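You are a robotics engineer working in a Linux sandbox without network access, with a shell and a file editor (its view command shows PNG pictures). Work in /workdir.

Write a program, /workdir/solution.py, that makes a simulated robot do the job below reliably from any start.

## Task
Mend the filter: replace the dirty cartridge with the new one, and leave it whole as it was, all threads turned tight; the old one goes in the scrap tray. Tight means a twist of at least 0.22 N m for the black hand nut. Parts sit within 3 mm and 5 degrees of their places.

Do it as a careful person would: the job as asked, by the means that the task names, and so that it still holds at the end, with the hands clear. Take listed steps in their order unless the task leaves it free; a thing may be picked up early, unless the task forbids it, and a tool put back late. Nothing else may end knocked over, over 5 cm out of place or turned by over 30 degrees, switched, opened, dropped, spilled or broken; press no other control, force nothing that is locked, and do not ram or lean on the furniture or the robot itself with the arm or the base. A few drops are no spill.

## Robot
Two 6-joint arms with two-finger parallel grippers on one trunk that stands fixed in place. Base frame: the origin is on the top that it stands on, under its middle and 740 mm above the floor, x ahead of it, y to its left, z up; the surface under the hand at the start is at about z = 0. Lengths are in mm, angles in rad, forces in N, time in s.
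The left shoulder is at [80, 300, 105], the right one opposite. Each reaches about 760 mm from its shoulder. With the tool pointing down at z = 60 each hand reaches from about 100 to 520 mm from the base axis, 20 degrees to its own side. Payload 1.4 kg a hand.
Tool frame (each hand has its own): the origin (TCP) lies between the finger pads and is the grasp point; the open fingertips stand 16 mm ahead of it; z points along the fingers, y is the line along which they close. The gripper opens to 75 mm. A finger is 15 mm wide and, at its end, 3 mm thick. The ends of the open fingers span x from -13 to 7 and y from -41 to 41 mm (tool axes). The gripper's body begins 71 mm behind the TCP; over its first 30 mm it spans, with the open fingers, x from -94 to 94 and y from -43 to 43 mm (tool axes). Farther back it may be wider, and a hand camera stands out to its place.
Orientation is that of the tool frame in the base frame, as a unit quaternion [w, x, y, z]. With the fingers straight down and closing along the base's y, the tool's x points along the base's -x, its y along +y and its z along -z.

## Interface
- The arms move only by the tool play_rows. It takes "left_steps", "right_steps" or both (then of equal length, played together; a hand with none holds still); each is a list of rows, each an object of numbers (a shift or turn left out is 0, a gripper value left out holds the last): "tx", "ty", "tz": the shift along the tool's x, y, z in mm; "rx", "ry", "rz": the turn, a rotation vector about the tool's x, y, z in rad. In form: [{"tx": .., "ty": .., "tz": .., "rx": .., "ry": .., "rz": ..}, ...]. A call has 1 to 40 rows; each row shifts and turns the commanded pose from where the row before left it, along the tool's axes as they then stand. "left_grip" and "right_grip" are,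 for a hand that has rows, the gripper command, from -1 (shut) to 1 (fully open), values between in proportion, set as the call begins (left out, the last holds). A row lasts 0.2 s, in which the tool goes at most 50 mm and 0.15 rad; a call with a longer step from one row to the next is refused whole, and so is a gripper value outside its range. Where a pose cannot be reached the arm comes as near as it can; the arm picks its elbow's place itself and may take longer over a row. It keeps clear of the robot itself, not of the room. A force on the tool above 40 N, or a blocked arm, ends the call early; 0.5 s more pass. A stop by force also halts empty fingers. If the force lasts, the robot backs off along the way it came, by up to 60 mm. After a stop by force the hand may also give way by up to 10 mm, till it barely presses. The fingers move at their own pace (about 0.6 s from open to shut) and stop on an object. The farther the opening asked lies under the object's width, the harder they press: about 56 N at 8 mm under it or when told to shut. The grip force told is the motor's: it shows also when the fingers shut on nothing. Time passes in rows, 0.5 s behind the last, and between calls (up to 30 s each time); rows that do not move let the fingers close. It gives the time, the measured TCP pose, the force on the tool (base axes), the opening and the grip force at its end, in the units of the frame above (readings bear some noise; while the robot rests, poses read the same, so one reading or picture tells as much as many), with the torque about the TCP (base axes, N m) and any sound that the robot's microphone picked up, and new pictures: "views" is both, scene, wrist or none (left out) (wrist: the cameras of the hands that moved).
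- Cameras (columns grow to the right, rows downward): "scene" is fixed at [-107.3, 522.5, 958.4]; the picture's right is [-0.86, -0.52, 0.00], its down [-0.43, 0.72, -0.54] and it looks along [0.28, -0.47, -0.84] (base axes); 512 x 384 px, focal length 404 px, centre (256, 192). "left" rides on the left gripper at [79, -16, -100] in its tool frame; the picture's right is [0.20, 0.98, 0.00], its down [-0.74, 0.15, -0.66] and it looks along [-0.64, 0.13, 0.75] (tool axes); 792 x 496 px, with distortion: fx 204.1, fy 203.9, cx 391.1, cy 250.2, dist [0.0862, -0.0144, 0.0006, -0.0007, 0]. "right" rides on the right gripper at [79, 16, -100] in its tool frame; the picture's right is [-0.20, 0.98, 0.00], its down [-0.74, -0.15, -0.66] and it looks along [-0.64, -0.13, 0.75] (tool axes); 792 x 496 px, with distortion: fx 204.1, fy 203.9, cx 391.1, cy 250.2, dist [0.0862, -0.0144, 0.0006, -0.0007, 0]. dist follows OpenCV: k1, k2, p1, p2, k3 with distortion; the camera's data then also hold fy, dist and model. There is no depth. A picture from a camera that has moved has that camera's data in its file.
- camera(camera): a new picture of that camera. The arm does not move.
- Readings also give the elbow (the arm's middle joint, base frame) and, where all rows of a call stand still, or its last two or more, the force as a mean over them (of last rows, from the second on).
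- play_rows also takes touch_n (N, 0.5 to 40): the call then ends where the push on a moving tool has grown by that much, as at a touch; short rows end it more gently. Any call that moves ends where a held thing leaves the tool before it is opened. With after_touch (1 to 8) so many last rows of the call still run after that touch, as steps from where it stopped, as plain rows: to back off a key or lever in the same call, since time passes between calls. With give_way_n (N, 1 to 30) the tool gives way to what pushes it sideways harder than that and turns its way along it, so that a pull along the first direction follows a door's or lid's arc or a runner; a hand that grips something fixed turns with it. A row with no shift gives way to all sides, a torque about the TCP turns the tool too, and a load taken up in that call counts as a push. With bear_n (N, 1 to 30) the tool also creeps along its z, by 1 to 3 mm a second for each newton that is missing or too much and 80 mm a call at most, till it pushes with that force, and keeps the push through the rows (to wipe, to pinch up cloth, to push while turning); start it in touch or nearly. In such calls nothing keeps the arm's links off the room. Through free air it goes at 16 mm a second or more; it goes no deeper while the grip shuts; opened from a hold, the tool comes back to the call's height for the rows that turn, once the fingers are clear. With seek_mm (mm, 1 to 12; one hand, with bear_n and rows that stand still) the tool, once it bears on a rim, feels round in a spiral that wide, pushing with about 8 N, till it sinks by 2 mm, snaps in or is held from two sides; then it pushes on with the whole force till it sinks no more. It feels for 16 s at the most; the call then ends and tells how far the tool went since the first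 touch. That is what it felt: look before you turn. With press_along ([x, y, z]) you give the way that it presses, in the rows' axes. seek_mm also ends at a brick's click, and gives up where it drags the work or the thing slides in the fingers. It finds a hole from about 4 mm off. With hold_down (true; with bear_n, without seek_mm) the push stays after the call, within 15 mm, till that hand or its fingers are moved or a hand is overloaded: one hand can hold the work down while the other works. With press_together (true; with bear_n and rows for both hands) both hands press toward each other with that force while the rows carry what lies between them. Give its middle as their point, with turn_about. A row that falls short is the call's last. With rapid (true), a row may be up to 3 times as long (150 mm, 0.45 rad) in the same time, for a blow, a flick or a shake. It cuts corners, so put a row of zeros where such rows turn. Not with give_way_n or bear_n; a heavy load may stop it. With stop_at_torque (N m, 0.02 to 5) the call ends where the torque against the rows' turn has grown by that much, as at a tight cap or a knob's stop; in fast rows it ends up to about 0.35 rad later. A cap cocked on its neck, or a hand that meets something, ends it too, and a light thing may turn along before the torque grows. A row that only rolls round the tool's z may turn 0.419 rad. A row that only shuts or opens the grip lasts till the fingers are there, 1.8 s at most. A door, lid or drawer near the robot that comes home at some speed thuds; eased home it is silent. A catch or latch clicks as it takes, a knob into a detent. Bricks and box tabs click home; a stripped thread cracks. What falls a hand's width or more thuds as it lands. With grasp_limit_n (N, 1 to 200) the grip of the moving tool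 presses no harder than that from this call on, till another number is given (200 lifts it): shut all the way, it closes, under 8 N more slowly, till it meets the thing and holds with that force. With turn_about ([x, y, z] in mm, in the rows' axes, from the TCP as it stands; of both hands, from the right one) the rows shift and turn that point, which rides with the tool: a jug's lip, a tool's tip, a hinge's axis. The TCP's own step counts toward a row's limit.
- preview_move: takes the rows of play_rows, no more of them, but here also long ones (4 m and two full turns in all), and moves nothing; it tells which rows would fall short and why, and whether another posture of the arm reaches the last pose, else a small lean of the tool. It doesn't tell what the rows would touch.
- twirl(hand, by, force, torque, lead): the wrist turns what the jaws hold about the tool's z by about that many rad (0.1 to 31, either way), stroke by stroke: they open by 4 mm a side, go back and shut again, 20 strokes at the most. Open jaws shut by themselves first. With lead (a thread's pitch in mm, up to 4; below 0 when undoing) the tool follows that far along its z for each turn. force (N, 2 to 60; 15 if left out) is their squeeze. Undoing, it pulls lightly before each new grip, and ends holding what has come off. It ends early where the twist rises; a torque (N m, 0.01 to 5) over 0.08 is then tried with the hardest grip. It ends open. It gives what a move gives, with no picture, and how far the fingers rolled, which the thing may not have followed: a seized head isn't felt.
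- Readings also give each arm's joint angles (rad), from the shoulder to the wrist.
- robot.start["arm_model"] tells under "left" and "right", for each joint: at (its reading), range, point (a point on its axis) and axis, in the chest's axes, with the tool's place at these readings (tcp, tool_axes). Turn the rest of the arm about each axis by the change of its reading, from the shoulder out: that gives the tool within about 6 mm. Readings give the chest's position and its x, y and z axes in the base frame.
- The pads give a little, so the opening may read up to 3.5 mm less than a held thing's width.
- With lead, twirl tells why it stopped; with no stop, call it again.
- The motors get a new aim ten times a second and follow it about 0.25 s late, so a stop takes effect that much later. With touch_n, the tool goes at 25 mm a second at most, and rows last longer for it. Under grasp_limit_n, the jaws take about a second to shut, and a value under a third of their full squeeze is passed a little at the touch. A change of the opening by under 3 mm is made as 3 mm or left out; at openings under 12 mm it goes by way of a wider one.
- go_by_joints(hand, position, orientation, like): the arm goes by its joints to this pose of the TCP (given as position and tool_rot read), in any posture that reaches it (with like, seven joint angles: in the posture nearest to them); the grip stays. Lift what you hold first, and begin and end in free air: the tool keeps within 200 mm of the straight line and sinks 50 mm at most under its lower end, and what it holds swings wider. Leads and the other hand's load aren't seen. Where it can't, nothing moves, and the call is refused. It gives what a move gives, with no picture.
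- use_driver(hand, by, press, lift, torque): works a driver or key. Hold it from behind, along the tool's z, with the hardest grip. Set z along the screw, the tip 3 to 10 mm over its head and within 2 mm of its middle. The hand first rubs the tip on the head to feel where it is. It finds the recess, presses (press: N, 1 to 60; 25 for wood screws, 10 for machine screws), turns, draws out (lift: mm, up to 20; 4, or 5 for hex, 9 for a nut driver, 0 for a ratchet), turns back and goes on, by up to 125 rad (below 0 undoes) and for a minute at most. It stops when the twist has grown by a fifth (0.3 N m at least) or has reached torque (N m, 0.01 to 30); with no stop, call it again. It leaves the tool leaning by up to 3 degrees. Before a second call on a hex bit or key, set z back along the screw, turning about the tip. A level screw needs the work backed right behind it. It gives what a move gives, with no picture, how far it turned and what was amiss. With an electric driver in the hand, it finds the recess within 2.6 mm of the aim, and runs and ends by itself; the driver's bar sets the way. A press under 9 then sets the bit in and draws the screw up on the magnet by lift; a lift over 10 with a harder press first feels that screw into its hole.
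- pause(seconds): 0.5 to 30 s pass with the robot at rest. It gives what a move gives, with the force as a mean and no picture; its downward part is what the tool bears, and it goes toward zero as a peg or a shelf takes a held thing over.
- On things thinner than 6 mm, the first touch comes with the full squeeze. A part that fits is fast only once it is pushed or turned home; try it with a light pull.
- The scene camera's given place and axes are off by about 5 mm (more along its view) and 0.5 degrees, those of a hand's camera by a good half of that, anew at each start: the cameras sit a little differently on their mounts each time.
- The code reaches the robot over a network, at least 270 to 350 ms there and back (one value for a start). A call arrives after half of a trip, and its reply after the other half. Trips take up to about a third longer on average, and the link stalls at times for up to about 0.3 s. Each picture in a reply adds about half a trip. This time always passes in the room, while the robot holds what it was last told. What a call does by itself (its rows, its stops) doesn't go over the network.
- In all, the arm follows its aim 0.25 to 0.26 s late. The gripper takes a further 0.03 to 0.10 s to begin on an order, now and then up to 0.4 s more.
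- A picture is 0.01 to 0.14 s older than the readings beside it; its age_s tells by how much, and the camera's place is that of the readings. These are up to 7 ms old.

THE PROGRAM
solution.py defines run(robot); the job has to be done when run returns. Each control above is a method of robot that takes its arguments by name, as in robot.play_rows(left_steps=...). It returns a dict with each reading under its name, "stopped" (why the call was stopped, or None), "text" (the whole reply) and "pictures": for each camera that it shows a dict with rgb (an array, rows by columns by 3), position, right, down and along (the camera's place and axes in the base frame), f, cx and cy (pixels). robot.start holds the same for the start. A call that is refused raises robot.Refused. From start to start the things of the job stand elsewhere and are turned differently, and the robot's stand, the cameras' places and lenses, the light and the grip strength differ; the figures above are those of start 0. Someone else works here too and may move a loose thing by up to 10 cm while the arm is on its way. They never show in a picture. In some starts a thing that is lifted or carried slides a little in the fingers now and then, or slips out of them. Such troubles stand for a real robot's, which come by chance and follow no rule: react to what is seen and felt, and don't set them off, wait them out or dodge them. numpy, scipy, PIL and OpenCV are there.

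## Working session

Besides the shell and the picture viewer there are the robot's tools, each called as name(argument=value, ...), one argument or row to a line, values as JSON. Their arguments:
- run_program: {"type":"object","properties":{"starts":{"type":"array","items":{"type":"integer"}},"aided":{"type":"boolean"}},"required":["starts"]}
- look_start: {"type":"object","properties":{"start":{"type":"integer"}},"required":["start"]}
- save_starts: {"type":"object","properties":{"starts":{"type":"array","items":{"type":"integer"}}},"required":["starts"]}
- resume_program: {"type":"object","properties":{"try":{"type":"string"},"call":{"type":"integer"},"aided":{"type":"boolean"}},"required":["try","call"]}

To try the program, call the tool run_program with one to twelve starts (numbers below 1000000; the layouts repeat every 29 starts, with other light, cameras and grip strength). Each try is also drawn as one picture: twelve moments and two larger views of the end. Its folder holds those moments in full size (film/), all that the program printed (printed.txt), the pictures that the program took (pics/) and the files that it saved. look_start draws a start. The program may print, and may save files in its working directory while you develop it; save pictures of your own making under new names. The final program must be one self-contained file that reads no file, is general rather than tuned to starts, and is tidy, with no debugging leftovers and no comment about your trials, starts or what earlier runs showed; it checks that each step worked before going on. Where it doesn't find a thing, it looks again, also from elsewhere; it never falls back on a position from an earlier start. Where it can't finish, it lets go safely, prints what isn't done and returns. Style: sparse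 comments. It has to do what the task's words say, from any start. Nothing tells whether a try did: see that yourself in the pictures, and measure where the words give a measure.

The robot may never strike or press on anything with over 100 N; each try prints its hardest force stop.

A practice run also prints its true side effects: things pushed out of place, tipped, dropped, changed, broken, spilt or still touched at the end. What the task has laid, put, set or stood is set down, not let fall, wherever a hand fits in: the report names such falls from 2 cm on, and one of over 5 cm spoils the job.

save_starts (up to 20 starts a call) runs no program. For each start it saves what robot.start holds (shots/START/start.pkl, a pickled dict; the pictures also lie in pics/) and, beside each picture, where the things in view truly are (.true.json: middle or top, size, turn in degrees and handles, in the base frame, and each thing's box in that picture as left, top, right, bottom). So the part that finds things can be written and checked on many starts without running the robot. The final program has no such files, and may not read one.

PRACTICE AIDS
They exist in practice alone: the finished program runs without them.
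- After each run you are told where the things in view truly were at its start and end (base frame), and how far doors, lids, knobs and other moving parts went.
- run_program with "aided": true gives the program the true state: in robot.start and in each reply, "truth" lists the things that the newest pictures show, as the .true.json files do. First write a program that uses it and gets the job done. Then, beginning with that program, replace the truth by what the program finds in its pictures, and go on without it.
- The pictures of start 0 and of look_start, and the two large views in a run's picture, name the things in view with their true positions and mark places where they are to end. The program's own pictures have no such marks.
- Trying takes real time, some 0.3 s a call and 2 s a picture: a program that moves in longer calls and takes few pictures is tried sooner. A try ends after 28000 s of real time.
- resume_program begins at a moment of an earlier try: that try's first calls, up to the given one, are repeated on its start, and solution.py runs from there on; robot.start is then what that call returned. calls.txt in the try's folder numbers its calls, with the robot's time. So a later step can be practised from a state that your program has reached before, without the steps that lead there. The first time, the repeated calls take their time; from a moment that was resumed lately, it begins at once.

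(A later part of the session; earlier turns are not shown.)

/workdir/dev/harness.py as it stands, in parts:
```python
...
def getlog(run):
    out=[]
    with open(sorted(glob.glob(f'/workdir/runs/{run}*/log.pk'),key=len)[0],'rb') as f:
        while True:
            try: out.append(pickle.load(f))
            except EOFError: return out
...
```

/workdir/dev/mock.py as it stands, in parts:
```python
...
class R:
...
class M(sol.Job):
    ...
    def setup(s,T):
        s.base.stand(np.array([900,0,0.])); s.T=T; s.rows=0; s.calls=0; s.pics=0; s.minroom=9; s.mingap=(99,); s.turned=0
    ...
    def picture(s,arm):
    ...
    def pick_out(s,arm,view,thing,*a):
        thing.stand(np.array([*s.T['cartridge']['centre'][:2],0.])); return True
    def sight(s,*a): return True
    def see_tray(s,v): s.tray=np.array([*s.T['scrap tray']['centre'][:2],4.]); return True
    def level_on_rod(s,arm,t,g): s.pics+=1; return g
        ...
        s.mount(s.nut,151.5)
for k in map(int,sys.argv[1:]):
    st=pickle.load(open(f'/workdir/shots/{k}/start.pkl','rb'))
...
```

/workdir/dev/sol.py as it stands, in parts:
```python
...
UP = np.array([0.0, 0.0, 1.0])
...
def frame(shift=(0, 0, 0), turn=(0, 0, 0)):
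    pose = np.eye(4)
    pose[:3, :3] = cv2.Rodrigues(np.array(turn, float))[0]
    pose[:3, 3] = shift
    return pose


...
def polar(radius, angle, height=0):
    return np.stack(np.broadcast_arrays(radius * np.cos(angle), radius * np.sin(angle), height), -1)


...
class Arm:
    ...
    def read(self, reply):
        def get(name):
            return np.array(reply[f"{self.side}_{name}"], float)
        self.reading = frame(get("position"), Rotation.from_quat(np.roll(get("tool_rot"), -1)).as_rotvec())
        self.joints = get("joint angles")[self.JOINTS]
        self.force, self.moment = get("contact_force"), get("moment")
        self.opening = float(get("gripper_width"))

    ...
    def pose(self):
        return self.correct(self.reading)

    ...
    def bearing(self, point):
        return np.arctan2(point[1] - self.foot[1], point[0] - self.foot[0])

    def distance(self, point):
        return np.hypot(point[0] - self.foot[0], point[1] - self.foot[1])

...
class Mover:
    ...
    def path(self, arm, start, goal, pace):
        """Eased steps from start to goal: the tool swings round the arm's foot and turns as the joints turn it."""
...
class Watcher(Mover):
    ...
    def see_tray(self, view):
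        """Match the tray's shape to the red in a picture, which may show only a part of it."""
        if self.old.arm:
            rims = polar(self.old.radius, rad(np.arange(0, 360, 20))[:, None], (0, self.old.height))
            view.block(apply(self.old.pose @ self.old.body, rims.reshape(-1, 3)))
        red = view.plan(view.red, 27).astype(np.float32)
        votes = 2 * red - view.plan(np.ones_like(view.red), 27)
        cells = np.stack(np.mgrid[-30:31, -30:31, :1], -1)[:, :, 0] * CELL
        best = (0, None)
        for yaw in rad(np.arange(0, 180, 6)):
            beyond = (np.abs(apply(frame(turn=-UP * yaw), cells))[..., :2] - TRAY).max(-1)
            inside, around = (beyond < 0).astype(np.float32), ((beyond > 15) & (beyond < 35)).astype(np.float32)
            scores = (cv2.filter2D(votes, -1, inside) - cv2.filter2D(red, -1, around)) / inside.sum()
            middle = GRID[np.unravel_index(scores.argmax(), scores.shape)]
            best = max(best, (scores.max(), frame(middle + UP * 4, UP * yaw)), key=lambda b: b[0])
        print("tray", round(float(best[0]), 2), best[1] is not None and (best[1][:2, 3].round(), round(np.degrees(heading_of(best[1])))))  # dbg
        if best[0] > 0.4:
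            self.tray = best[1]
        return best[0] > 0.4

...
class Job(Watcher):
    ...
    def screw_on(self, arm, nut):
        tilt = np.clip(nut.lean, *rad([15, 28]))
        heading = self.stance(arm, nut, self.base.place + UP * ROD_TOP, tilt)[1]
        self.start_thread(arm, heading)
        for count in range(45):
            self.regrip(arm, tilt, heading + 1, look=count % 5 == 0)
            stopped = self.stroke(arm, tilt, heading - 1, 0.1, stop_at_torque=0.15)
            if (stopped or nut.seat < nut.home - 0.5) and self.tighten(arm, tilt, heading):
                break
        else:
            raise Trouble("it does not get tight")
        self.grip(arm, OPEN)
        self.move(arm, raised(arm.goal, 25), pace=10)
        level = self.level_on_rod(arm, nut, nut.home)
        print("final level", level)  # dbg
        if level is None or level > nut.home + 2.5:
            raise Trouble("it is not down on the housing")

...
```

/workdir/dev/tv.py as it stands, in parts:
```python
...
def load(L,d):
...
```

View /tmp/z.png

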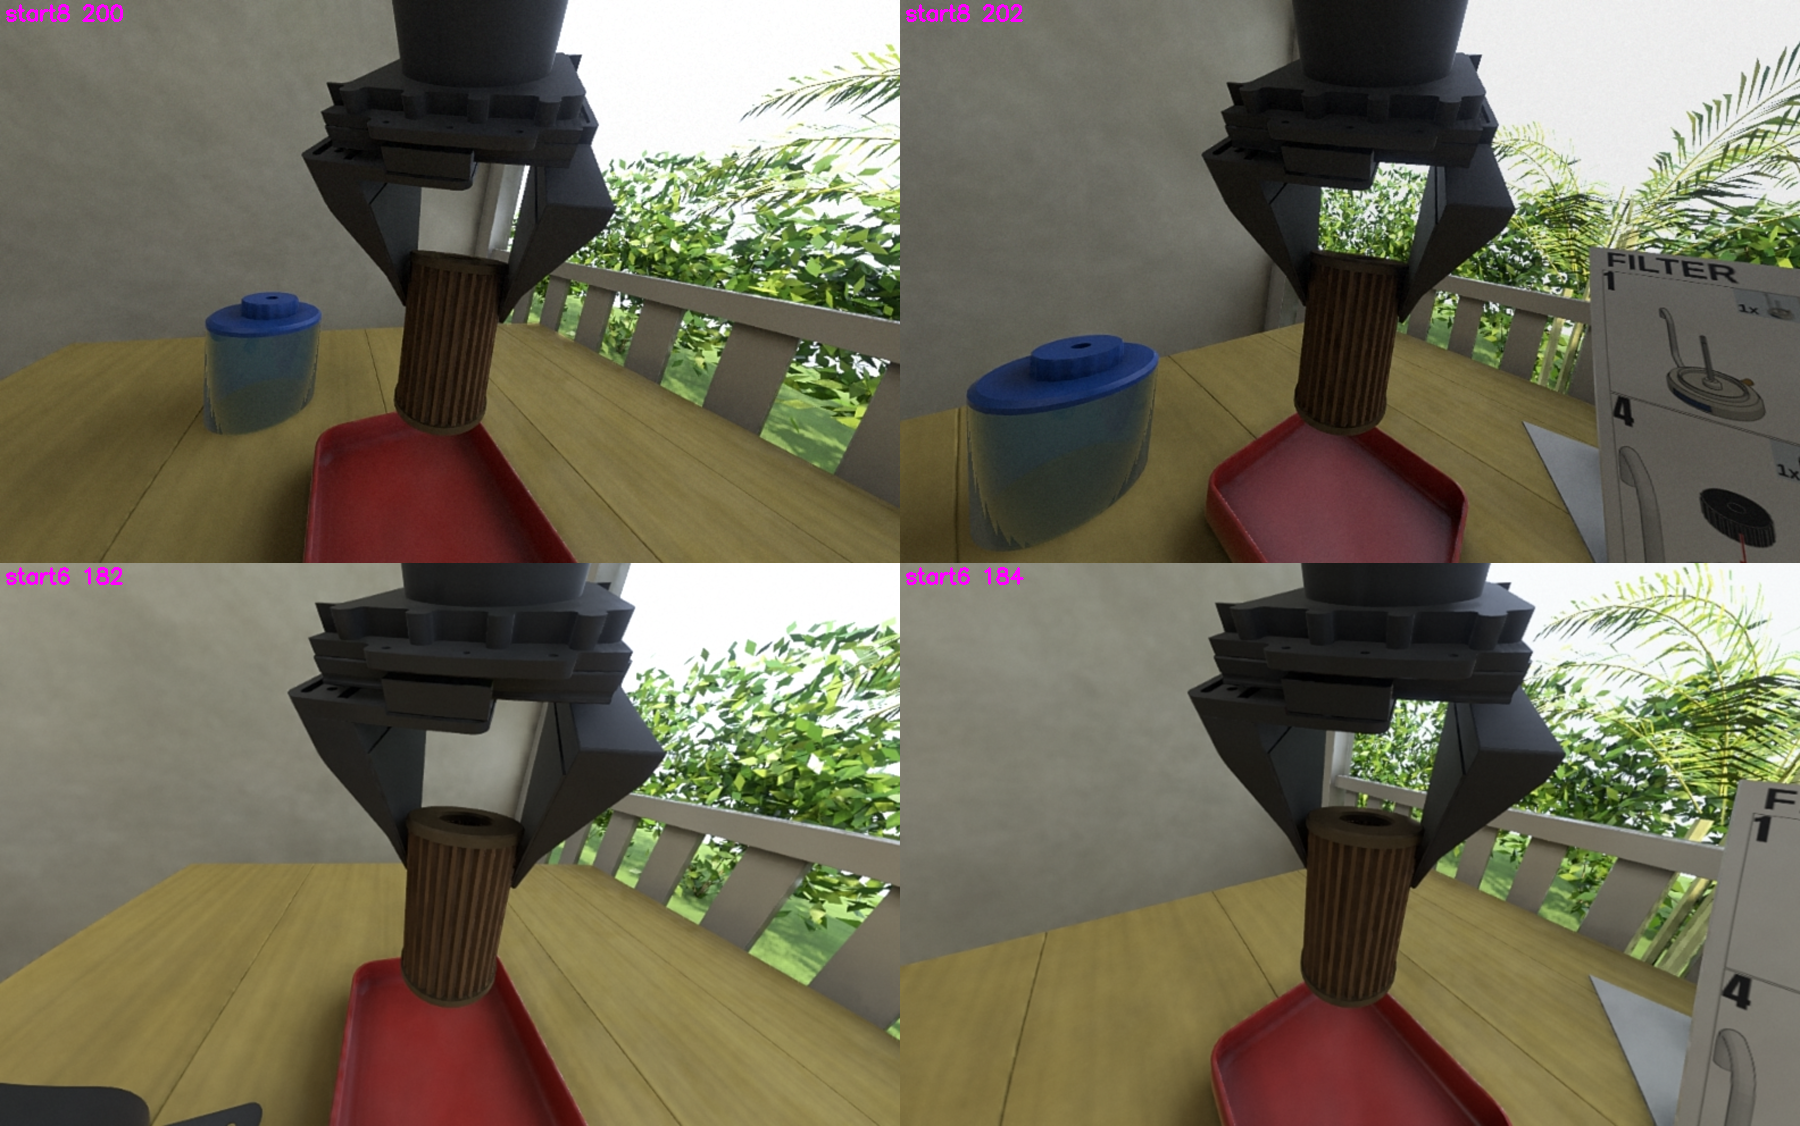

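```bash
cd /workdir/dev; python - <<'E'
import cv2,numpy as np
im=cv2.imread('/tmp/z.png')[...,::-1]
for p in [(1340,480),(1300,470),(420,500),(1340,1060),(440,1080),(450,340),(450,900),(150,450),(700,1000)]:
    print(p,im[p[1]-5:p[1]+5,p[0]-5:p[0]+5].mean((0,1)).round())
E
sed -i 's/self.red = (r > 1.9 \* g) \& (r > 1.6 \* b) \& (r > 40)/self.red = (r > 1.45 * g) \& (r > 1.25 * b) \& (b > 0.7 * g) \& (r > 40)/' sol.py; grep -n "self.red" sol.py;  python tv.py see_tray 016_start13 016_start24 016_start15 016_start8 016_start6| cut -c1-200 | awk '{print $2,$(NF-9),$(NF-8),$(NF-7),$(NF-6),$(NF-5),$(NF-4),$(NF-3),$(NF-2),$(NF-1)}' | column -c 200; NAME=nut python tv.py check_hold 016_start15 016_start8 016_start13 | cut -c1-210
```

```text
(1340, 480) [103.  55.  59.]
(1300, 470) [100.  53.  58.]
(420, 500) [104.  36.  33.]
(1340, 1060) [121.  49.  49.]
(440, 1080) [129.  44.  42.]
(450, 340) [38. 26. 16.]
(450, 900) [54. 39. 24.]
(150, 450) [90. 79. 45.]
(700, 1000) [146. 133.  78.]
256:        self.red = (r > 1.45 * g) & (r > 1.25 * b) & (b > 0.7 * g) & (r > 40)
start15 True True hold 0.61 0.65 | 117   see nut n 46 match 0.80 med 0.17 surprise 1 at [125.7  51.2 177.4] tilt [-0.6  0.1] truth [127.0, 55.0, 184.0] 175.0 0
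start15 True True hold 0.36 0.73 | 121   see nut n 55 match 0.93 med 0.16 surprise 2 at [118.4  51.7 176.4] tilt [-10.7   3.2] truth [117.0, 56.0, 183.0] 170.0 10
start15 True True hold 0.36 0.78 | 125   see nut n 55 match 1.00 med 0.14 surprise 0 at [351.4 238.9  40.1] tilt [-9.5  1.6] truth [354.0, 241.0, 51.0] 39.0 10
start15 True True hold 0.81 0.81 | 289   see nut n 54 match 1.00 med 0.11 surprise 0 at [362.4 236.3  16.3] tilt [ 1.  -0.6] truth [368.0, 239.0, 27.0] 18.0 0
start15 True True hold 0.73 0.72 | 291   see nut n 53 match 1.00 med 0.12 surprise 0 at [170.   64.2 169.3] tilt [ 0.5 -0.1] truth [172.0, 68.0, 177.0] 168.0 0
start15 True True hold 0.59 0.66 | 293   see nut n 42 match 0.79 med 0.18 surprise 0 at [128.3  50.1 167.5] tilt [ 0.8 -0.1] truth [131.0, 55.0, 174.0] 165.0 1
start15 True True hold 0.38 0.72 | 296   see nut n 53 match 0.98 med 0.14 surprise 1 at [118.7  50.5 176.3] tilt [-9.8  4.7] truth [119.0, 56.0, 182.0] 169.0 11
start15 True True hold 0.34 0.7  | 300   see nut n 50 match 0.87 med 0.19 surprise 6 at [116.7  50.9 167.4] tilt [-9.6  2.7] truth [117.0, 56.0, 173.0] 161.0 10
start15 True True hold 0.33 0.7  | 310   see nut n 51 match 0.77 med 0.25 surprise 10 at [115.2  49.5 165.9] tilt [-10.2   2.6] truth [114.0, 54.0, 172.0] 160.0 9
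start15 True True hold 0.31 0.7  | 312   see nut n 49 match 0.80 med 0.21 surprise 6 at [117.2  51.3 167.2] tilt [-9.5  1.9] truth [118.0, 56.0, 174.0] 162.0 9
start15 True True hold 0.34 0.69 | 322   see nut n 50 match 0.81 med 0.23 surprise 6 at [116.2  49.  164.8] tilt [-9.4  3.5] truth [117.0, 54.0, 171.0] 159.0 9
start15 True True hold 0.33 0.69 | 331   see nut n 51 match 0.80 med 0.22 surprise 6 at [115.   49.3 165.6] tilt [-8.8  3.3] truth [116.0, 55.0, 172.0] 160.0 9
start15 True True hold 0.34 0.7  | 333   see nut n 50 match 0.87 med 0.28 surprise 6 at [116.4  51.1 166.8] tilt [-9.5  2.3] truth [117.0, 56.0, 173.0] 161.0 10
start15 True True hold 0.37 0.69 | 343   see nut n 51 match 0.85 med 0.32 surprise 9 at [117.   48.9 165.7] tilt [-7.5  1.5] truth [118.0, 54.0, 172.0] 161.0 7
start15 True True hold 0.34 0.77 | 351   see nut n 62 match 0.95 med 0.24 surprise 0 at [136.9  57.3 177.1] tilt [3.8 7.2] truth [136.0, 61.0, 185.0] 174.0 8
start15 True True hold 0.8 0.8 [ | 370   see nut n 51 match 1.00 med 0.10 surprise 0 at [362.2 239.   15.3] tilt [ 0.7 -0.4] truth [367.0, 241.0, 27.0] 18.0 0
start15 True True hold 0.73 0.72 | 372   see nut n 54 match 1.00 med 0.15 surprise 0 at [169.4  66.  167.6] tilt [-0.2  0.3] truth [171.0, 71.0, 176.0] 167.0 1
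start15 True True hold 0.6 0.65  | 374   see nut n 43 match 0.80 med 0.19 surprise 0 at [128.4  47.7 169.7] tilt [0.2 0.1] truth [131.0, 52.0, 177.0] 168.0 0
start15 True True hold 0.41 0.74 | 379   see nut n 53 match 0.98 med 0.15 surprise 1 at [119.7  50.4 177.2] tilt [-10.5   2.7] truth [120.0, 55.0, 184.0] 171.0 12
start15 True True hold 0.35 0.7  | 383   see nut n 49 match 0.85 med 0.25 surprise 10 at [117.1  52.3 167.5] tilt [-10.5   2.8] truth [117.0, 58.0, 174.0] 162.0 10
start15 True True hold 0.51 0.66 | 393   see nut n 57 match 0.86 med 0.27 surprise 12 at [112.4  50.9 161.7] tilt [-3.9  0.6] truth [114.0, 55.0, 168.0] 158.0 5
start15 True True hold 0.44 0.72 | 396   see nut n 57 match 0.86 med 0.23 surprise 3 at [122.1  50.5 164.6] tilt [-11.6   1.9] truth [123.0, 56.0, 171.0] 159.0 11
start15 True True hold 0.62 0.67 | 400   see nut n 51 match 0.80 med 0.26 surprise 1 at [125.8  48.1 158.9] tilt [ 1.8 -0.1] truth [129.0, 52.0, 166.0] 157.0 2
start15 True True hold 0.45 0.73 | 410   see nut n 56 match 0.91 med 0.22 surprise 7 at [119.3  49.3 163.9] tilt [-9.7  1.5] truth [121.0, 54.0, 170.0] 158.0 9
start15 True True hold 0.44 0.73 | 420   see nut n 59 match 0.93 med 0.25 surprise 5 at [118.   50.7 164.4] tilt [-9.3  1. ] truth [120.0, 56.0, 171.0] 159.0 9
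start15 True True hold 0.45 0.73 | 431   see nut n 60 match 0.95 med 0.23 surprise 5 at [117.4  49.6 164.3] tilt [-9.6  1.9] truth [119.0, 55.0, 171.0] 159.0 10
start15 True True hold 0.41 0.77 | 438   see nut n 67 match 0.99 med 0.19 surprise 6 at [134.1  55.1 175.4] tilt [4.3 8. ] truth [133.0, 59.0, 184.0] 172.0 9
start15 True True hold 0.83 0.81 | 442   see nut n 67 match 0.99 med 0.19 surprise 0 at [363.5 238.4  30.4] tilt [0.8 0.6] truth [368.0, 241.0, 42.0] 33.0 1
start15 True True hold 0.8 0.8 [ | 461   see nut n 53 match 0.98 med 0.14 surprise 0 at [364.  237.   14.9] tilt [ 0.7 -0.8] truth [369.0, 239.0, 27.0] 18.0 0
start15 True True hold 0.72 0.7  | 463   see nut n 52 match 1.00 med 0.13 surprise 0 at [169.9  64.7 169.3] tilt [0.2 0.1] truth [172.0, 69.0, 177.0] 169.0 1
start15 True True hold 0.6 0.66  | 465   see nut n 42 match 0.79 med 0.16 surprise 0 at [128.   48.8 170.3] tilt [ 0.5 -0.1] truth [130.0, 53.0, 178.0] 169.0 1
start15 True True hold 0.39 0.71 | 468   see nut n 52 match 0.94 med 0.19 surprise 1 at [117.2  51.8 176. ] tilt [-9.7  2.3] truth [119.0, 57.0, 182.0] 170.0 10
start15 True True hold 0.32 0.69 | 472   see nut n 48 match 0.81 med 0.14 surprise 11 at [117.9  51.4 167.5] tilt [-10.    3.3] truth [117.0, 56.0, 175.0] 163.0 9
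start15 True True hold 0.33 0.69 | 482   see nut n 49 match 0.75 med 0.31 surprise 15 at [117.1  50.5 164.4] tilt [-12.1   2.5] truth [116.0, 56.0, 172.0] 160.0 9
start15 True True hold 0.33 0.69 | 493   see nut n 48 match 0.80 med 0.31 surprise 11 at [114.9  50.7 166.6] tilt [-10.3   3.1] truth [115.0, 56.0, 174.0] 162.0 9
start15 True True hold 0.53 0.66 | 503   see nut n 48 match 0.56 med 0.50 surprise 9 at [114.4  51.1 166. ] tilt [-16.8   4.3] truth [116.0, 56.0, 170.0] 159.0 8
start15 True True hold 0.41 0.72 | 505   see nut n 55 match 0.98 med 0.12 surprise 1 at [120.   51.2 164.7] tilt [-11.    1.5] truth [122.0, 56.0, 171.0] 159.0 12
start15 True True hold 0.39 0.71 | 515   see nut n 55 match 0.88 med 0.22 surprise 2 at [117.3  48.4 165.4] tilt [-10.9   1.9] truth [119.0, 53.0, 172.0] 160.0 11
start15 True True hold 0.55 0.73 | 522   see nut n 64 match 0.95 med 0.21 surprise 3 at [134.7  57.  174.7] tilt [3.  5.7] truth [134.0, 61.0, 183.0] 173.0 6
start15 True True hold 0.82 0.8  | 526   see nut n 64 match 0.98 med 0.23 surprise 0 at [363.1 238.8  31.6] tilt [ 1.6 -0.9] truth [368.0, 241.0, 43.0] 34.0 1
start15 True True hold 0.8 0.81  | 546   see nut n 52 match 1.00 med 0.12 surprise 0 at [364.2 236.3  15.2] tilt [ 0.7 -0.7] truth [369.0, 239.0, 27.0] 18.0 0
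start15 True True hold 0.61 0.72 | 548   see nut n 56 match 0.95 med 0.18 surprise 0 at [169.   64.  165.7] tilt [0.1 0.5] truth [171.0, 68.0, 174.0] 165.0 1
start15 True True hold 0.62 0.66 | 550   see nut n 47 match 0.81 med 0.19 surprise 0 at [127.3  49.8 168.9] tilt [-0.3 -0.4] truth [130.0, 54.0, 176.0] 167.0 0
start15 True True hold 0.38 0.72 | 552   see nut n 56 match 0.98 med 0.18 surprise 1 at [118.4  50.2 176.7] tilt [-11.    1.7] truth [120.0, 55.0, 183.0] 171.0 12
start15 True True hold 0.38 0.72 | 557   see nut n 57 match 0.91 med 0.24 surprise 1 at [118.9  50.3 167.4] tilt [-12.4   1.8] truth [119.0, 55.0, 174.0] 162.0 12
start15 True True hold 0.38 0.7  | 567   see nut n 54 match 0.88 med 0.26 surprise 5 at [115.7  50.2 168. ] tilt [-10.9   2.1] truth [117.0, 55.0, 174.0] 162.0 11
start15 True True hold 0.6 0.7 [ | 578   see nut n 53 match 0.86 med 0.21 surprise 18 at [116.8  50.5 163. ] tilt [-9.   1.8] truth [119.0, 55.0, 170.0] 158.0 9
start15 True True hold 0.64 0.66 | 581   see nut n 51 match 0.83 med 0.28 surprise 0 at [126.6  50.  158. ] tilt [ 1.3 -0.7] truth [129.0, 54.0, 165.0] 156.0 1
start15 True True hold 0.46 0.74 | 584   see nut n 59 match 0.98 med 0.21 surprise 2 at [121.7  50.3 163.3] tilt [-11.    2.5] truth [124.0, 55.0, 170.0] 157.0 12
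start15 True True hold 0.55 0.73 | 594   see nut n 60 match 0.90 med 0.25 surprise 3 at [117.6  48.6 163.5] tilt [-8.7  1.8] truth [120.0, 53.0, 170.0] 158.0 9
start15 True True hold 0.44 0.72 | 603   see nut n 59 match 0.98 med 0.23 surprise 4 at [117.6  49.3 164.8] tilt [-9.7  2. ] truth [120.0, 54.0, 171.0] 160.0 10
start15 True True hold 0.41 0.77 | 610   see nut n 64 match 0.97 med 0.24 surprise 5 at [132.9  54.8 175.7] tilt [3.2 9. ] truth [133.0, 59.0, 184.0] 172.0 9
start15 True True hold 0.83 0.81 | 614   see nut n 68 match 0.99 med 0.20 surprise 0 at [364.4 238.2  30.8] tilt [1.  0.9] truth [369.0, 240.0, 43.0] 34.0 1
start8 True True hold 0.6 0.63  | 121   see nut n 49 match 0.94 med 0.19 surprise 1 at [241.7   1.6 176.7] tilt [-1.4  0.4] truth [240.0, 6.0, 182.0] 174.0 0
start8 True True hold 0.55 0.65 | 125   see nut n 45 match 0.81 med 0.21 surprise 0 at [243.4   2.7 167.4] tilt [0.5 1.2] truth [241.0, 6.0, 172.0] 163.0 2
start8 True True hold 0.35 0.65 | 127   see nut n 50 match 0.89 med 0.28 surprise 4 at [243.3   1.9 178.5] tilt [-0.3  2.3] truth [241.0, 6.0, 184.0] 175.0 1
start8 True True hold 0.35 0.65 | 131   see nut n 48 match 0.83 med 0.21 surprise 7 at [286.1 201.   38.3] tilt [-6.1  7.8] truth [288.0, 203.0, 47.0] 36.0 10
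start13 True True hold 0.77 0.76 | 119   see nut n 54 match 0.93 med 0.11 surprise 1 at [147.9  42.  177.3] tilt [ 0.3 -0.2] truth [149.0, 46.0, 184.0] 176.0 0
start13 True True hold 0.79 0.79 | 122   see nut n 55 match 0.96 med 0.07 surprise 0 at [149.5  41.1 168.4] tilt [ 1.3 -0.6] truth [150.0, 45.0, 175.0] 166.0 1
start13 True True hold 0.82 0.81 | 126   see nut n 55 match 1.00 med 0.08 surprise 0 at [362.2 238.6  29.6] tilt [ 1.5 -0.2] truth [367.0, 240.0, 40.0] 31.0 1
start13 True True hold 0.81 0.8  | 272   see nut n 53 match 1.00 med 0.12 surprise 0 at [363.3 235.   16.6] tilt [ 1.1 -0.5] truth [369.0, 237.0, 26.0] 17.0 1
start13 True True hold 0.78 0.76 | 274   see nut n 53 match 1.00 med 0.11 surprise 0 at [191.5  58.9 169.9] tilt [1.2 0.3] truth [193.0, 63.0, 177.0] 168.0 1
start13 True True hold 0.79 0.78 | 276   see nut n 53 match 0.96 med 0.13 surprise 0 at [151.3  40.6 167.3] tilt [ 0.1 -0.3] truth [153.0, 45.0, 174.0] 165.0 0
start13 True True hold 0.78 0.76 | 280   see nut n 53 match 0.98 med 0.11 surprise 0 at [149.9  43.2 157.1] tilt [ 1.  -0.8] truth [151.0, 47.0, 164.0] 155.0 1bash: column: command not found
```

```bash
cd /workdir/dev; (python tv.py see_tray 016_start13 016_start24 016_start15 016_start8 016_start6 | sed 's/.*tray \([0-9.]*\).*/\1/' | tr '\n' ' '; echo; python tv.py level_on_rod 016_start13 016_start24 016_start8 016_start6 | cut -c1-170) > /tmp/a.txt & python tv.py sight 016_start13 016_start24 016_start8 016_start6 > /tmp/b.txt; wait; cat /tmp/a.txt; grep -c . /tmp/b.txt; grep -v "True True\|1.0 1.0" /tmp/b.txt | cut -c1-170; grep "see nut\|see new" /tmp/b.txt | cut -c1-150
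```

```text
0.0 0.0 0.84 0.68 0.51 0.56 0.51 0.58 0.51 0.99 0.5 0.0 0.0 0.66 0.0 0.0 0.99 0.97 0.59 0.0 0.0 0.93 0.74 0.5 0.55 0.49 0.83 0.65 0.0 0.0 0.44 0.48 0.43 0.49 0.42 0.47 0.43 0.48 0.42 0.46 0.42 0.46 0.42 0.46 0.39 0.5 
start13 146.9 147.2 55   see nut n 83 match 0.94 med 0.27 surprise 2 at [153.3  44.8 147. ] tilt [-0.5 -0.9] truth [150.0, 46.0, 154.0] 146.0 0
start13 148.7 148.9 77   see nut n 82 match 0.94 med 0.21 surprise 3 at [153.1  43.9 148.7] tilt [-0.4 -0.7] truth [150.0, 46.0, 156.0] 148.0 0
start13 150.4 150.7 98   see nut n 82 match 0.98 med 0.27 surprise 3 at [151.5  42.8 150.6] tilt [-0.4 -0.6] truth [150.0, 46.0, 158.0] 150.0 0
start13 30.8 30.7 227   see new cartridge n 96 match 0.93 med 0.18 surprise 0 at [150.   42.5  31. ] tilt [-0.  -0.6] truth [151.0, 46.0, 75.0] 30.0 0
start13 31.3 31.3 261   see housing n 100 match 0.95 med 0.19 surprise 0 at [151.2  39.9  30.4] tilt [-0.2  0.4] truth [150.0, 45.0, 87.0] 30.0 0
start13 152.5 152.8 291   see nut n 76 match 0.92 med 0.19 surprise 2 at [149.   41.9 153.2] tilt [ 0.7 -0.3] truth [150.0, 46.0, 160.0] 151.0 0
start13 151.0 151.2 313   see nut n 79 match 0.86 med 0.25 surprise 4 at [148.1  41.4 151.5] tilt [0.8 0.2] truth [150.0, 46.0, 158.0] 149.0 0
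start13 149.0 149.2 334   see nut n 77 match 0.88 med 0.27 surprise 3 at [149.4  41.7 149.5] tilt [0.8 0.3] truth [150.0, 46.0, 156.0] 147.0 0
start13 147.0 147.4 355   see nut n 80 match 0.78 med 0.38 surprise 4 at [148.7  41.5 147.5] tilt [ 0.7 -0. ] truth [150.0, 46.0, 154.0] 145.0 0
start13 145.0 145.2 380   see nut n 74 match 0.93 med 0.25 surprise 2 at [151.3  42.2 145.6] tilt [ 0.4 -0.4] truth [150.0, 46.0, 152.0] 144.0 0
start24 147.7 147.9 56   see nut n 75 match 0.89 med 0.24 surprise 3 at [154.3 -31.  148.1] tilt [1.  0.3] truth [152.0, -32.0, 154.0] 146.0 0
start24 149.3 149.6 78   see nut n 80 match 0.90 med 0.31 surprise 4 at [156.3 -31.  149.7] tilt [0.8 0. ] truth [152.0, -32.0, 156.0] 148.0 0
start24 151.3 151.7 99   see nut n 80 match 0.96 med 0.23 surprise 5 at [157.1 -30.6 151.9] tilt [ 0.8 -0.2] truth [152.0, -32.0, 158.0] 150.0 0
start24 30.6 30.5 217   see new cartridge n 95 match 0.94 med 0.17 surprise 1 at [160.8 -29.1  30. ] tilt [-0.1 -0.8] truth [152.0, -32.0, 75.0] 30.0 0
start8 147.1 147.6 58   see nut n 81 match 0.89 med 0.24 surprise 3 at [245.1   7.4 147.1] tilt [-0.  -0.9] truth [239.0, 6.0, 154.0] 146.0 0
start8 148.8 149.2 80   see nut n 76 match 0.89 med 0.24 surprise 3 at [244.8   6.  148.6] tilt [ 0.1 -0.7] truth [239.0, 6.0, 156.0] 148.0 0
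start8 150.6 151.0 101   see nut n 77 match 0.93 med 0.22 surprise 3 at [244.6   5.  150.5] tilt [ 0.1 -0.5] truth [239.0, 6.0, 158.0] 150.0 0
start8 31.9 31.7 154   see housing n 88 match 0.93 med 0.17 surprise 0 at [245.1   2.1  30.6] tilt [-0.4  0.2] truth [239.0, 6.0, 87.0] 30.0 0
start6 147.2 147.3 57   see nut n 78 match 0.95 med 0.29 surprise 1 at [192.  -65.1 147.2] tilt [ 0.1 -0.1] truth [190.0, -64.0, 154.0] 146.0 0
start6 149.2 149.3 80   see nut n 74 match 0.92 med 0.20 surprise 3 at [192.6 -65.1 149.2] tilt [ 0.4 -0. ] truth [190.0, -64.0, 156.0] 148.0 0
start6 151.1 151.3 103   see nut n 76 match 0.95 med 0.18 surprise 3 at [193.9 -65.6 151.3] tilt [0.1 0.1] truth [190.0, -64.0, 158.0] 150.0 0
0Traceback (most recent call last):
  File "/workdir/dev/tv.py", line 28, in <module>
    else: print(run[4:],np.round(d['result'],1) if d['result'] else None,np.round(res,1) if res else None,out[-1])
                        ~~~~~~~~^^^^^^^^^^^^^^^
    return _wrapfunc(a, 'round', decimals=decimals, out=out)
    return _wrapit(obj, method, *args, **kwds)
    result = getattr(arr, method)(*args, **kwds)
numpy._core._exceptions._UFuncOutputCastingError: Cannot cast ufunc 'multiply' output from dtype('float64') to dtype('bool') with casting rule 'same_kind'
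```

```bash
cd /workdir/dev; sed -i 's/if best\[0\] > 0.4:/if best[0] > 0.3:/; s/return best\[0\] > 0.4/return best[0] > 0.3/; s/level > nut.home + 2.5/level > nut.home + 3.5/' sol.py; sed -i "s/np.round(d\['result'\],1) if d\['result'\] else None,np.round(res,1) if res else None/d['result'] and round(float(d['result']),1),res and round(float(res),1)/" tv.py;  python tv.py sight 016_start13 016_start24 > /tmp/a.txt & python tv.py sight  016_start8 016_start6 > /tmp/b.txt; wait; cat /tmp/a.txt >> /tmp/b.txt; grep -c . /tmp/b.txt; grep -v "1.0 1.0" /tmp/b.txt | cut -c1-170; grep "see nut" /tmp/b.txt | cut -c1-150; grep -o "match [0-9.]*" /tmp/b.txt | sort | head -8
```

```text
109
start24 False False search filter [(0.0, [0.0, 0.0], 0, 0)]
start24 False False search filter [(0.43, [160.0, -30.0], 0, 0)]
start24 False False search filter [(0.43, [160.0, -29.0], 0, 0)]
start24 False False 244   see filter n 1 match 0.00 med 0.00 surprise 0 at [160.2 -30.2   0. ] tilt [0. 0.] truth [150.0, -34.0, 222.0] 164.0 1 FAIL
start24 False False search filter [(0.43, [160.0, -30.0], 0, 0)]
start24 False False search filter [(0.43, [160.0, -30.0], 0, 0)]
start24 False False 256   see filter n 1 match 0.00 med 0.00 surprise 0 at [160.2 -30.2   0. ] tilt [0. 0.] truth [150.0, -32.0, 223.0] 166.0 1 FAIL
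start24 False False 260   see filter n 1 match 0.00 med 0.00 surprise 0 at [160.2 -30.2   0. ] tilt [0. 0.] truth [150.0, -31.0, 224.0] 167.0 0 FAIL
start8 1.0 1.0 139   see nut n 70 match 1.00 med 0.20 surprise 1 at [291.6 200.9  -0.4] tilt [ 0.1 -0.1] truth [294.0, 203.0, 9.0] 0.0 0
start6 1.0 1.0 139   see nut n 66 match 1.00 med 0.16 surprise 0 at [ 338.7 -244.6   -0.3] tilt [0.1 0. ] truth [335.0, -240.0, 9.0] 0.0 0
start13 1.0 1.0 134   see nut n 71 match 0.96 med 0.25 surprise 1 at [364.3 237.3  -1.6] tilt [ 0.1 -0. ] truth [369.0, 239.0, 9.0] 0.0 0
start13 1.0 1.0 263   see nut n 47 match 0.96 med 0.32 surprise 2 at [365.1 239.2  -1.9] tilt [ 0. -0.] truth [369.0, 239.0, 9.0] 0.0 0
start13 1.0 1.0 265   see nut n 69 match 0.94 med 0.26 surprise 1 at [363.3 237.2  -1.5] tilt [ 0.1 -0. ] truth [369.0, 239.0, 9.0] 0.0 0
start13 1.0 1.0 268   see nut n 82 match 0.90 med 0.27 surprise 1 at [362.7 235.9  -1.4] tilt [ 0.1 -0. ] truth [369.0, 239.0, 9.0] 0.0 0
start24 1.0 1.0 135   see nut n 71 match 0.93 med 0.21 surprise 0 at [ 299.3 -402.7    0.2] tilt [ 0.1 -0. ] truth [300.0, -400.0, 9.0] 0.0 0
match 0.00
match 0.00
match 0.00
match 0.66
match 0.66
match 0.69
match 0.70
match 0.73
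```

```bash
cd /workdir/dev; cat > /tmp/tl.py <<'E'
import sys; sys.path.insert(0,'/workdir/dev'); sys.argv=['x','none']
from tv import *
L=getlog('016_start8'); d=pickle.load(open('/tmp/cases_016_start8.pkl','rb'))[-1]
for n in (233,235,237,239,241,245,250):
    d=dict(d,n=n,held=None,side='right' if n<249 else 'left'); j,T,arm=load(L,d); t=j.new; t.pose=None; t.tumbled=True
    v=j.picture(arm); t0=time.time()
    print(j.pick_out(arm,v,t,arm.foot+polar(arm.distance(arm.pose[:3,3])+20,arm.bearing(arm.pose[:3,3])),210),t.pitch,'%.1fs'%(time.time()-t0))
E
python /tmp/tl.py
python - <<'E'
s=open('/workdir/dev/mock.py').read()
s=s.replace("s.tray=np.array([*s.T['scrap tray']['centre'][:2],4.])","s.tray=frame([*s.T['scrap tray']['centre'][:2],4.],UP*np.pi/2)")
s=s.replace("for k in map(int,sys.argv[1:]):","def build(k):\n    st=pickle.load(open(f'/workdir/shots/{k}/start.pkl','rb'))\n    T={t['name']:t for t in json.load(open(glob.glob(f'/workdir/shots/{k}/pics/*scene*.true.json')[0]))['things']}\n    if 'scrap tray' not in T: return None\n    r=R(); r.start=st; m=M(r); m.setup(T); return m\nfor k in map(int,sys.argv[1:] if __name__=='__main__' else []):")
open('/workdir/dev/mock.py','w').write(s)
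E
(python mock.py $(seq 0 14) > /tmp/m1.txt 2>&1 & python mock.py $(seq 15 28) > /tmp/m2.txt 2>&1; wait); cat /tmp/m1.txt /tmp/m2.txt | grep "##\|Set\|GAVE\|Err\|line"; head -12 /tmp/m1.txt
```

```text
search new cartridge [(0.4, [365.0, -380.0], 0, 0), (0.81, [351.0, -375.0], 159, 1)]
233   see new cartridge n 86 match 0.92 med 0.25 surprise 6 at [ 353.6 -375.4   -3.4] tilt [ 0.2 -0.1] truth [356.0, -365.0, 29.0] -4.0 90 
True 1 3.4s
search new cartridge [(0.39, [334.0, -370.0], 0, 0), (0.83, [352.0, -374.0], 161, 1)]
235   see new cartridge n 106 match 0.89 med 0.41 surprise 11 at [ 353.  -374.4   -4.2] tilt [ 0.3 -0.1] truth [356.0, -365.0, 29.0] -4.0 90 
True 1 4.2s
search new cartridge [(0.29, [339.0, -368.0], 0, 0), (0.81, [359.0, -373.0], 161, 1)]
237   see new cartridge n 84 match 0.96 med 0.18 surprise 0 at [ 358.8 -373.7    0.1] tilt [ 0.1 -0. ] truth [356.0, -365.0, 29.0] -4.0 90 
True 1 4.8s
search new cartridge [(0.36, [245.0, -40.0], 0, 0), (0.84, [359.0, -373.0], 161, 1)]
239   see new cartridge n 91 match 0.90 med 0.24 surprise 3 at [ 359.6 -374.3   -1.8] tilt [ 0.2 -0.1] truth [356.0, -365.0, 29.0] -4.0 90 
True 1 6.7s
search new cartridge [(0.26, [253.0, -674.0], 0, 0), (0.64, [341.0, -371.0], 159, 1)]
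241   see new cartridge n 55 match 0.86 med 0.33 surprise 41 at [ 350.3 -374.1   -8.4] tilt [ 0.4 -0.1] truth [356.0, -365.0, 29.0] -4.0 90 
True 1 4.8s
search new cartridge [(0.36, [225.0, -34.0], 0, 0), (0.4, [241.0, -6.0], 171, 1)]
False 0 4.5s
search new cartridge [(0.39, [212.0, 40.0], 0, 0), (0.46, [241.0, -10.0], 177, 1)]
250   see new cartridge n 1 match 0.00 med 0.00 surprise 0 at [240.7 -10.3   0. ] tilt [0. 0.] truth [356.0, -365.0, 29.0] -4.0 90 FAIL
False 0 5.7s
## 0 calls 306 rows 3296 pics 71 room 0.05 gap 25 take off the nut [ 235. -119.  188.] 17s
## 1 calls 303 rows 3247 pics 71 room -0.01 gap 25 take off the nut [ 243. -141.  188.] 18s
## 2 calls 305 rows 3295 pics 71 room 0.04 gap 22 take off the nut [133.   6. 210.] 17s
## 3 calls 304 rows 3279 pics 71 room -0.02 gap 25 take off the nut [ 249. -141.  188.] 18s
## 4 calls 306 rows 3319 pics 71 room 0.03 gap 21 take off the nut [319. 191.  13.] 17s
## 5 calls 305 rows 3282 pics 71 room 0.03 gap 27 take off the nut [189. -45. 200.] 17s
## 6 calls 304 rows 3248 pics 71 room 0.00 gap 24 take off the nut [230. -92. 188.] 18s
## 7 calls 305 rows 3267 pics 71 room 0.03 gap 25 take off the nut [ 280. -111.  188.] 18s
## 8 calls 305 rows 3304 pics 71 room 0.04 gap 25 take off the nut [257.  53. 188.] 19s
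## 9 calls 305 rows 3283 pics 71 room 0.04 gap 25 take off the nut [265.  57. 188.] 18s
## 10 calls 303 rows 3267 pics 71 room 0.04 gap 28 end [228. -69. 200.] 18s
## 11 calls 303 rows 3277 pics 71 room 0.04 gap 30 end [223. -66. 200.] 18s
## 12 calls 305 rows 3292 pics 71 room -0.01 gap 24 take off the nut [248. -92. 188.] 19s
## 13 calls 306 rows 3355 pics 71 room 0.05 gap 15 take off the nut [132.  38. 210.] 18s
## 14 calls 4 rows 47 pics 2 room 0.03 gap 42 take off the nut [228. -76. 210.] 1s
    GAVE UP the left arm cannot reach [239. -71. 210.]
## 15 calls 306 rows 3344 pics 71 room 0.03 gap -3 take off the nut [111.  45. 210.] 18s
## 16 calls 4 rows 45 pics 2 room 0.03 gap 54 take off the nut [249.  18. 222.] 1s
    GAVE UP the right arm cannot reach [249.  38. 210.]
## 17 calls 303 rows 3263 pics 71 room 0.03 gap 31 end [207. -55. 200.] 17s
## 18 calls 306 rows 3310 pics 71 room 0.05 gap 25 take off the nut [229.  48. 188.] 18s
## 19 calls 308 rows 3391 pics 71 room 0.03 gap 24 take off the nut [220.  73. 188.] 17s
## 20 calls 308 rows 3428 pics 71 room -0.02 gap 23 take off the nut [131.  71. 210.] 18s
## 21 calls 307 rows 3393 pics 71 room 0.02 gap 24 take off the nut [209.  53. 188.] 18s
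## 22 calls 306 rows 3353 pics 71 room 0.01 gap 24 take off the nut [195.  89. 188.] 19s
## 23 calls 307 rows 3360 pics 71 room 0.02 gap 24 take off the nut [246. -79. 188.] 18s
## 24 calls 306 rows 3324 pics 71 room 0.04 gap 17 take off the nut [134. -24. 210.] 17s
## 25 calls 306 rows 3332 pics 71 room -0.01 gap 24 take off the nut [161. 562.  13.] 18s
## 26 calls 303 rows 3266 pics 71 room 0.02 gap 28 take off the nut [193. -50. 200.] 18s
## 27 calls 305 rows 3298 pics 71 room 0.03 gap 24 take off the nut [234.  69. 188.] 18s
## 28 calls 303 rows 3267 pics 71 room 0.04 gap 32 end [227. -69. 200.] 17s
## 0 calls 306 rows 3296 pics 71 room 0.05 gap 25 take off the nut [ 235. -119.  188.] 17s
    take nut pitch 0 True right [197. -86. 144.] tilt 26.0 turn 0.0 merit 41 spout 62
    spot [ 288. -425.    0.] 318 45 lean 26 turn 0.0
    take housing pitch 0 True right [197. -86.  30.] tilt 35.0 turn 0.0 merit 42 spout 62
    spot [ 187. -498.    0.] 312 45 lean 35 turn 0.0
    take dirty cartridge pitch 0 True left [197. -86.  30.] tilt 30.0 turn 0.0 merit 39 spout 62
    take new cartridge pitch 0 True right [ 295. -248.    0.] tilt 30.0 turn 0.0 merit 40 spout 62
    take housing pitch 0 True right [ 187. -498.    0.] tilt 35.0 turn -0.0 merit 42 spout 62
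    take nut pitch 0 True right [ 288. -425.    0.] tilt 26.0 turn -0.0 merit 41 spout 62
## 1 calls 303 rows 3247 pics 71 room -0.01 gap 25 take off the nut [ 243. -141.  188.] 18s
    take nut pitch 0 True right [ 208. -105.  144.] tilt 26.0 turn -0.0 merit 41 spout 23
    spot [ 315. -248.    0.] 324 45 lean 26 turn -0.0
```

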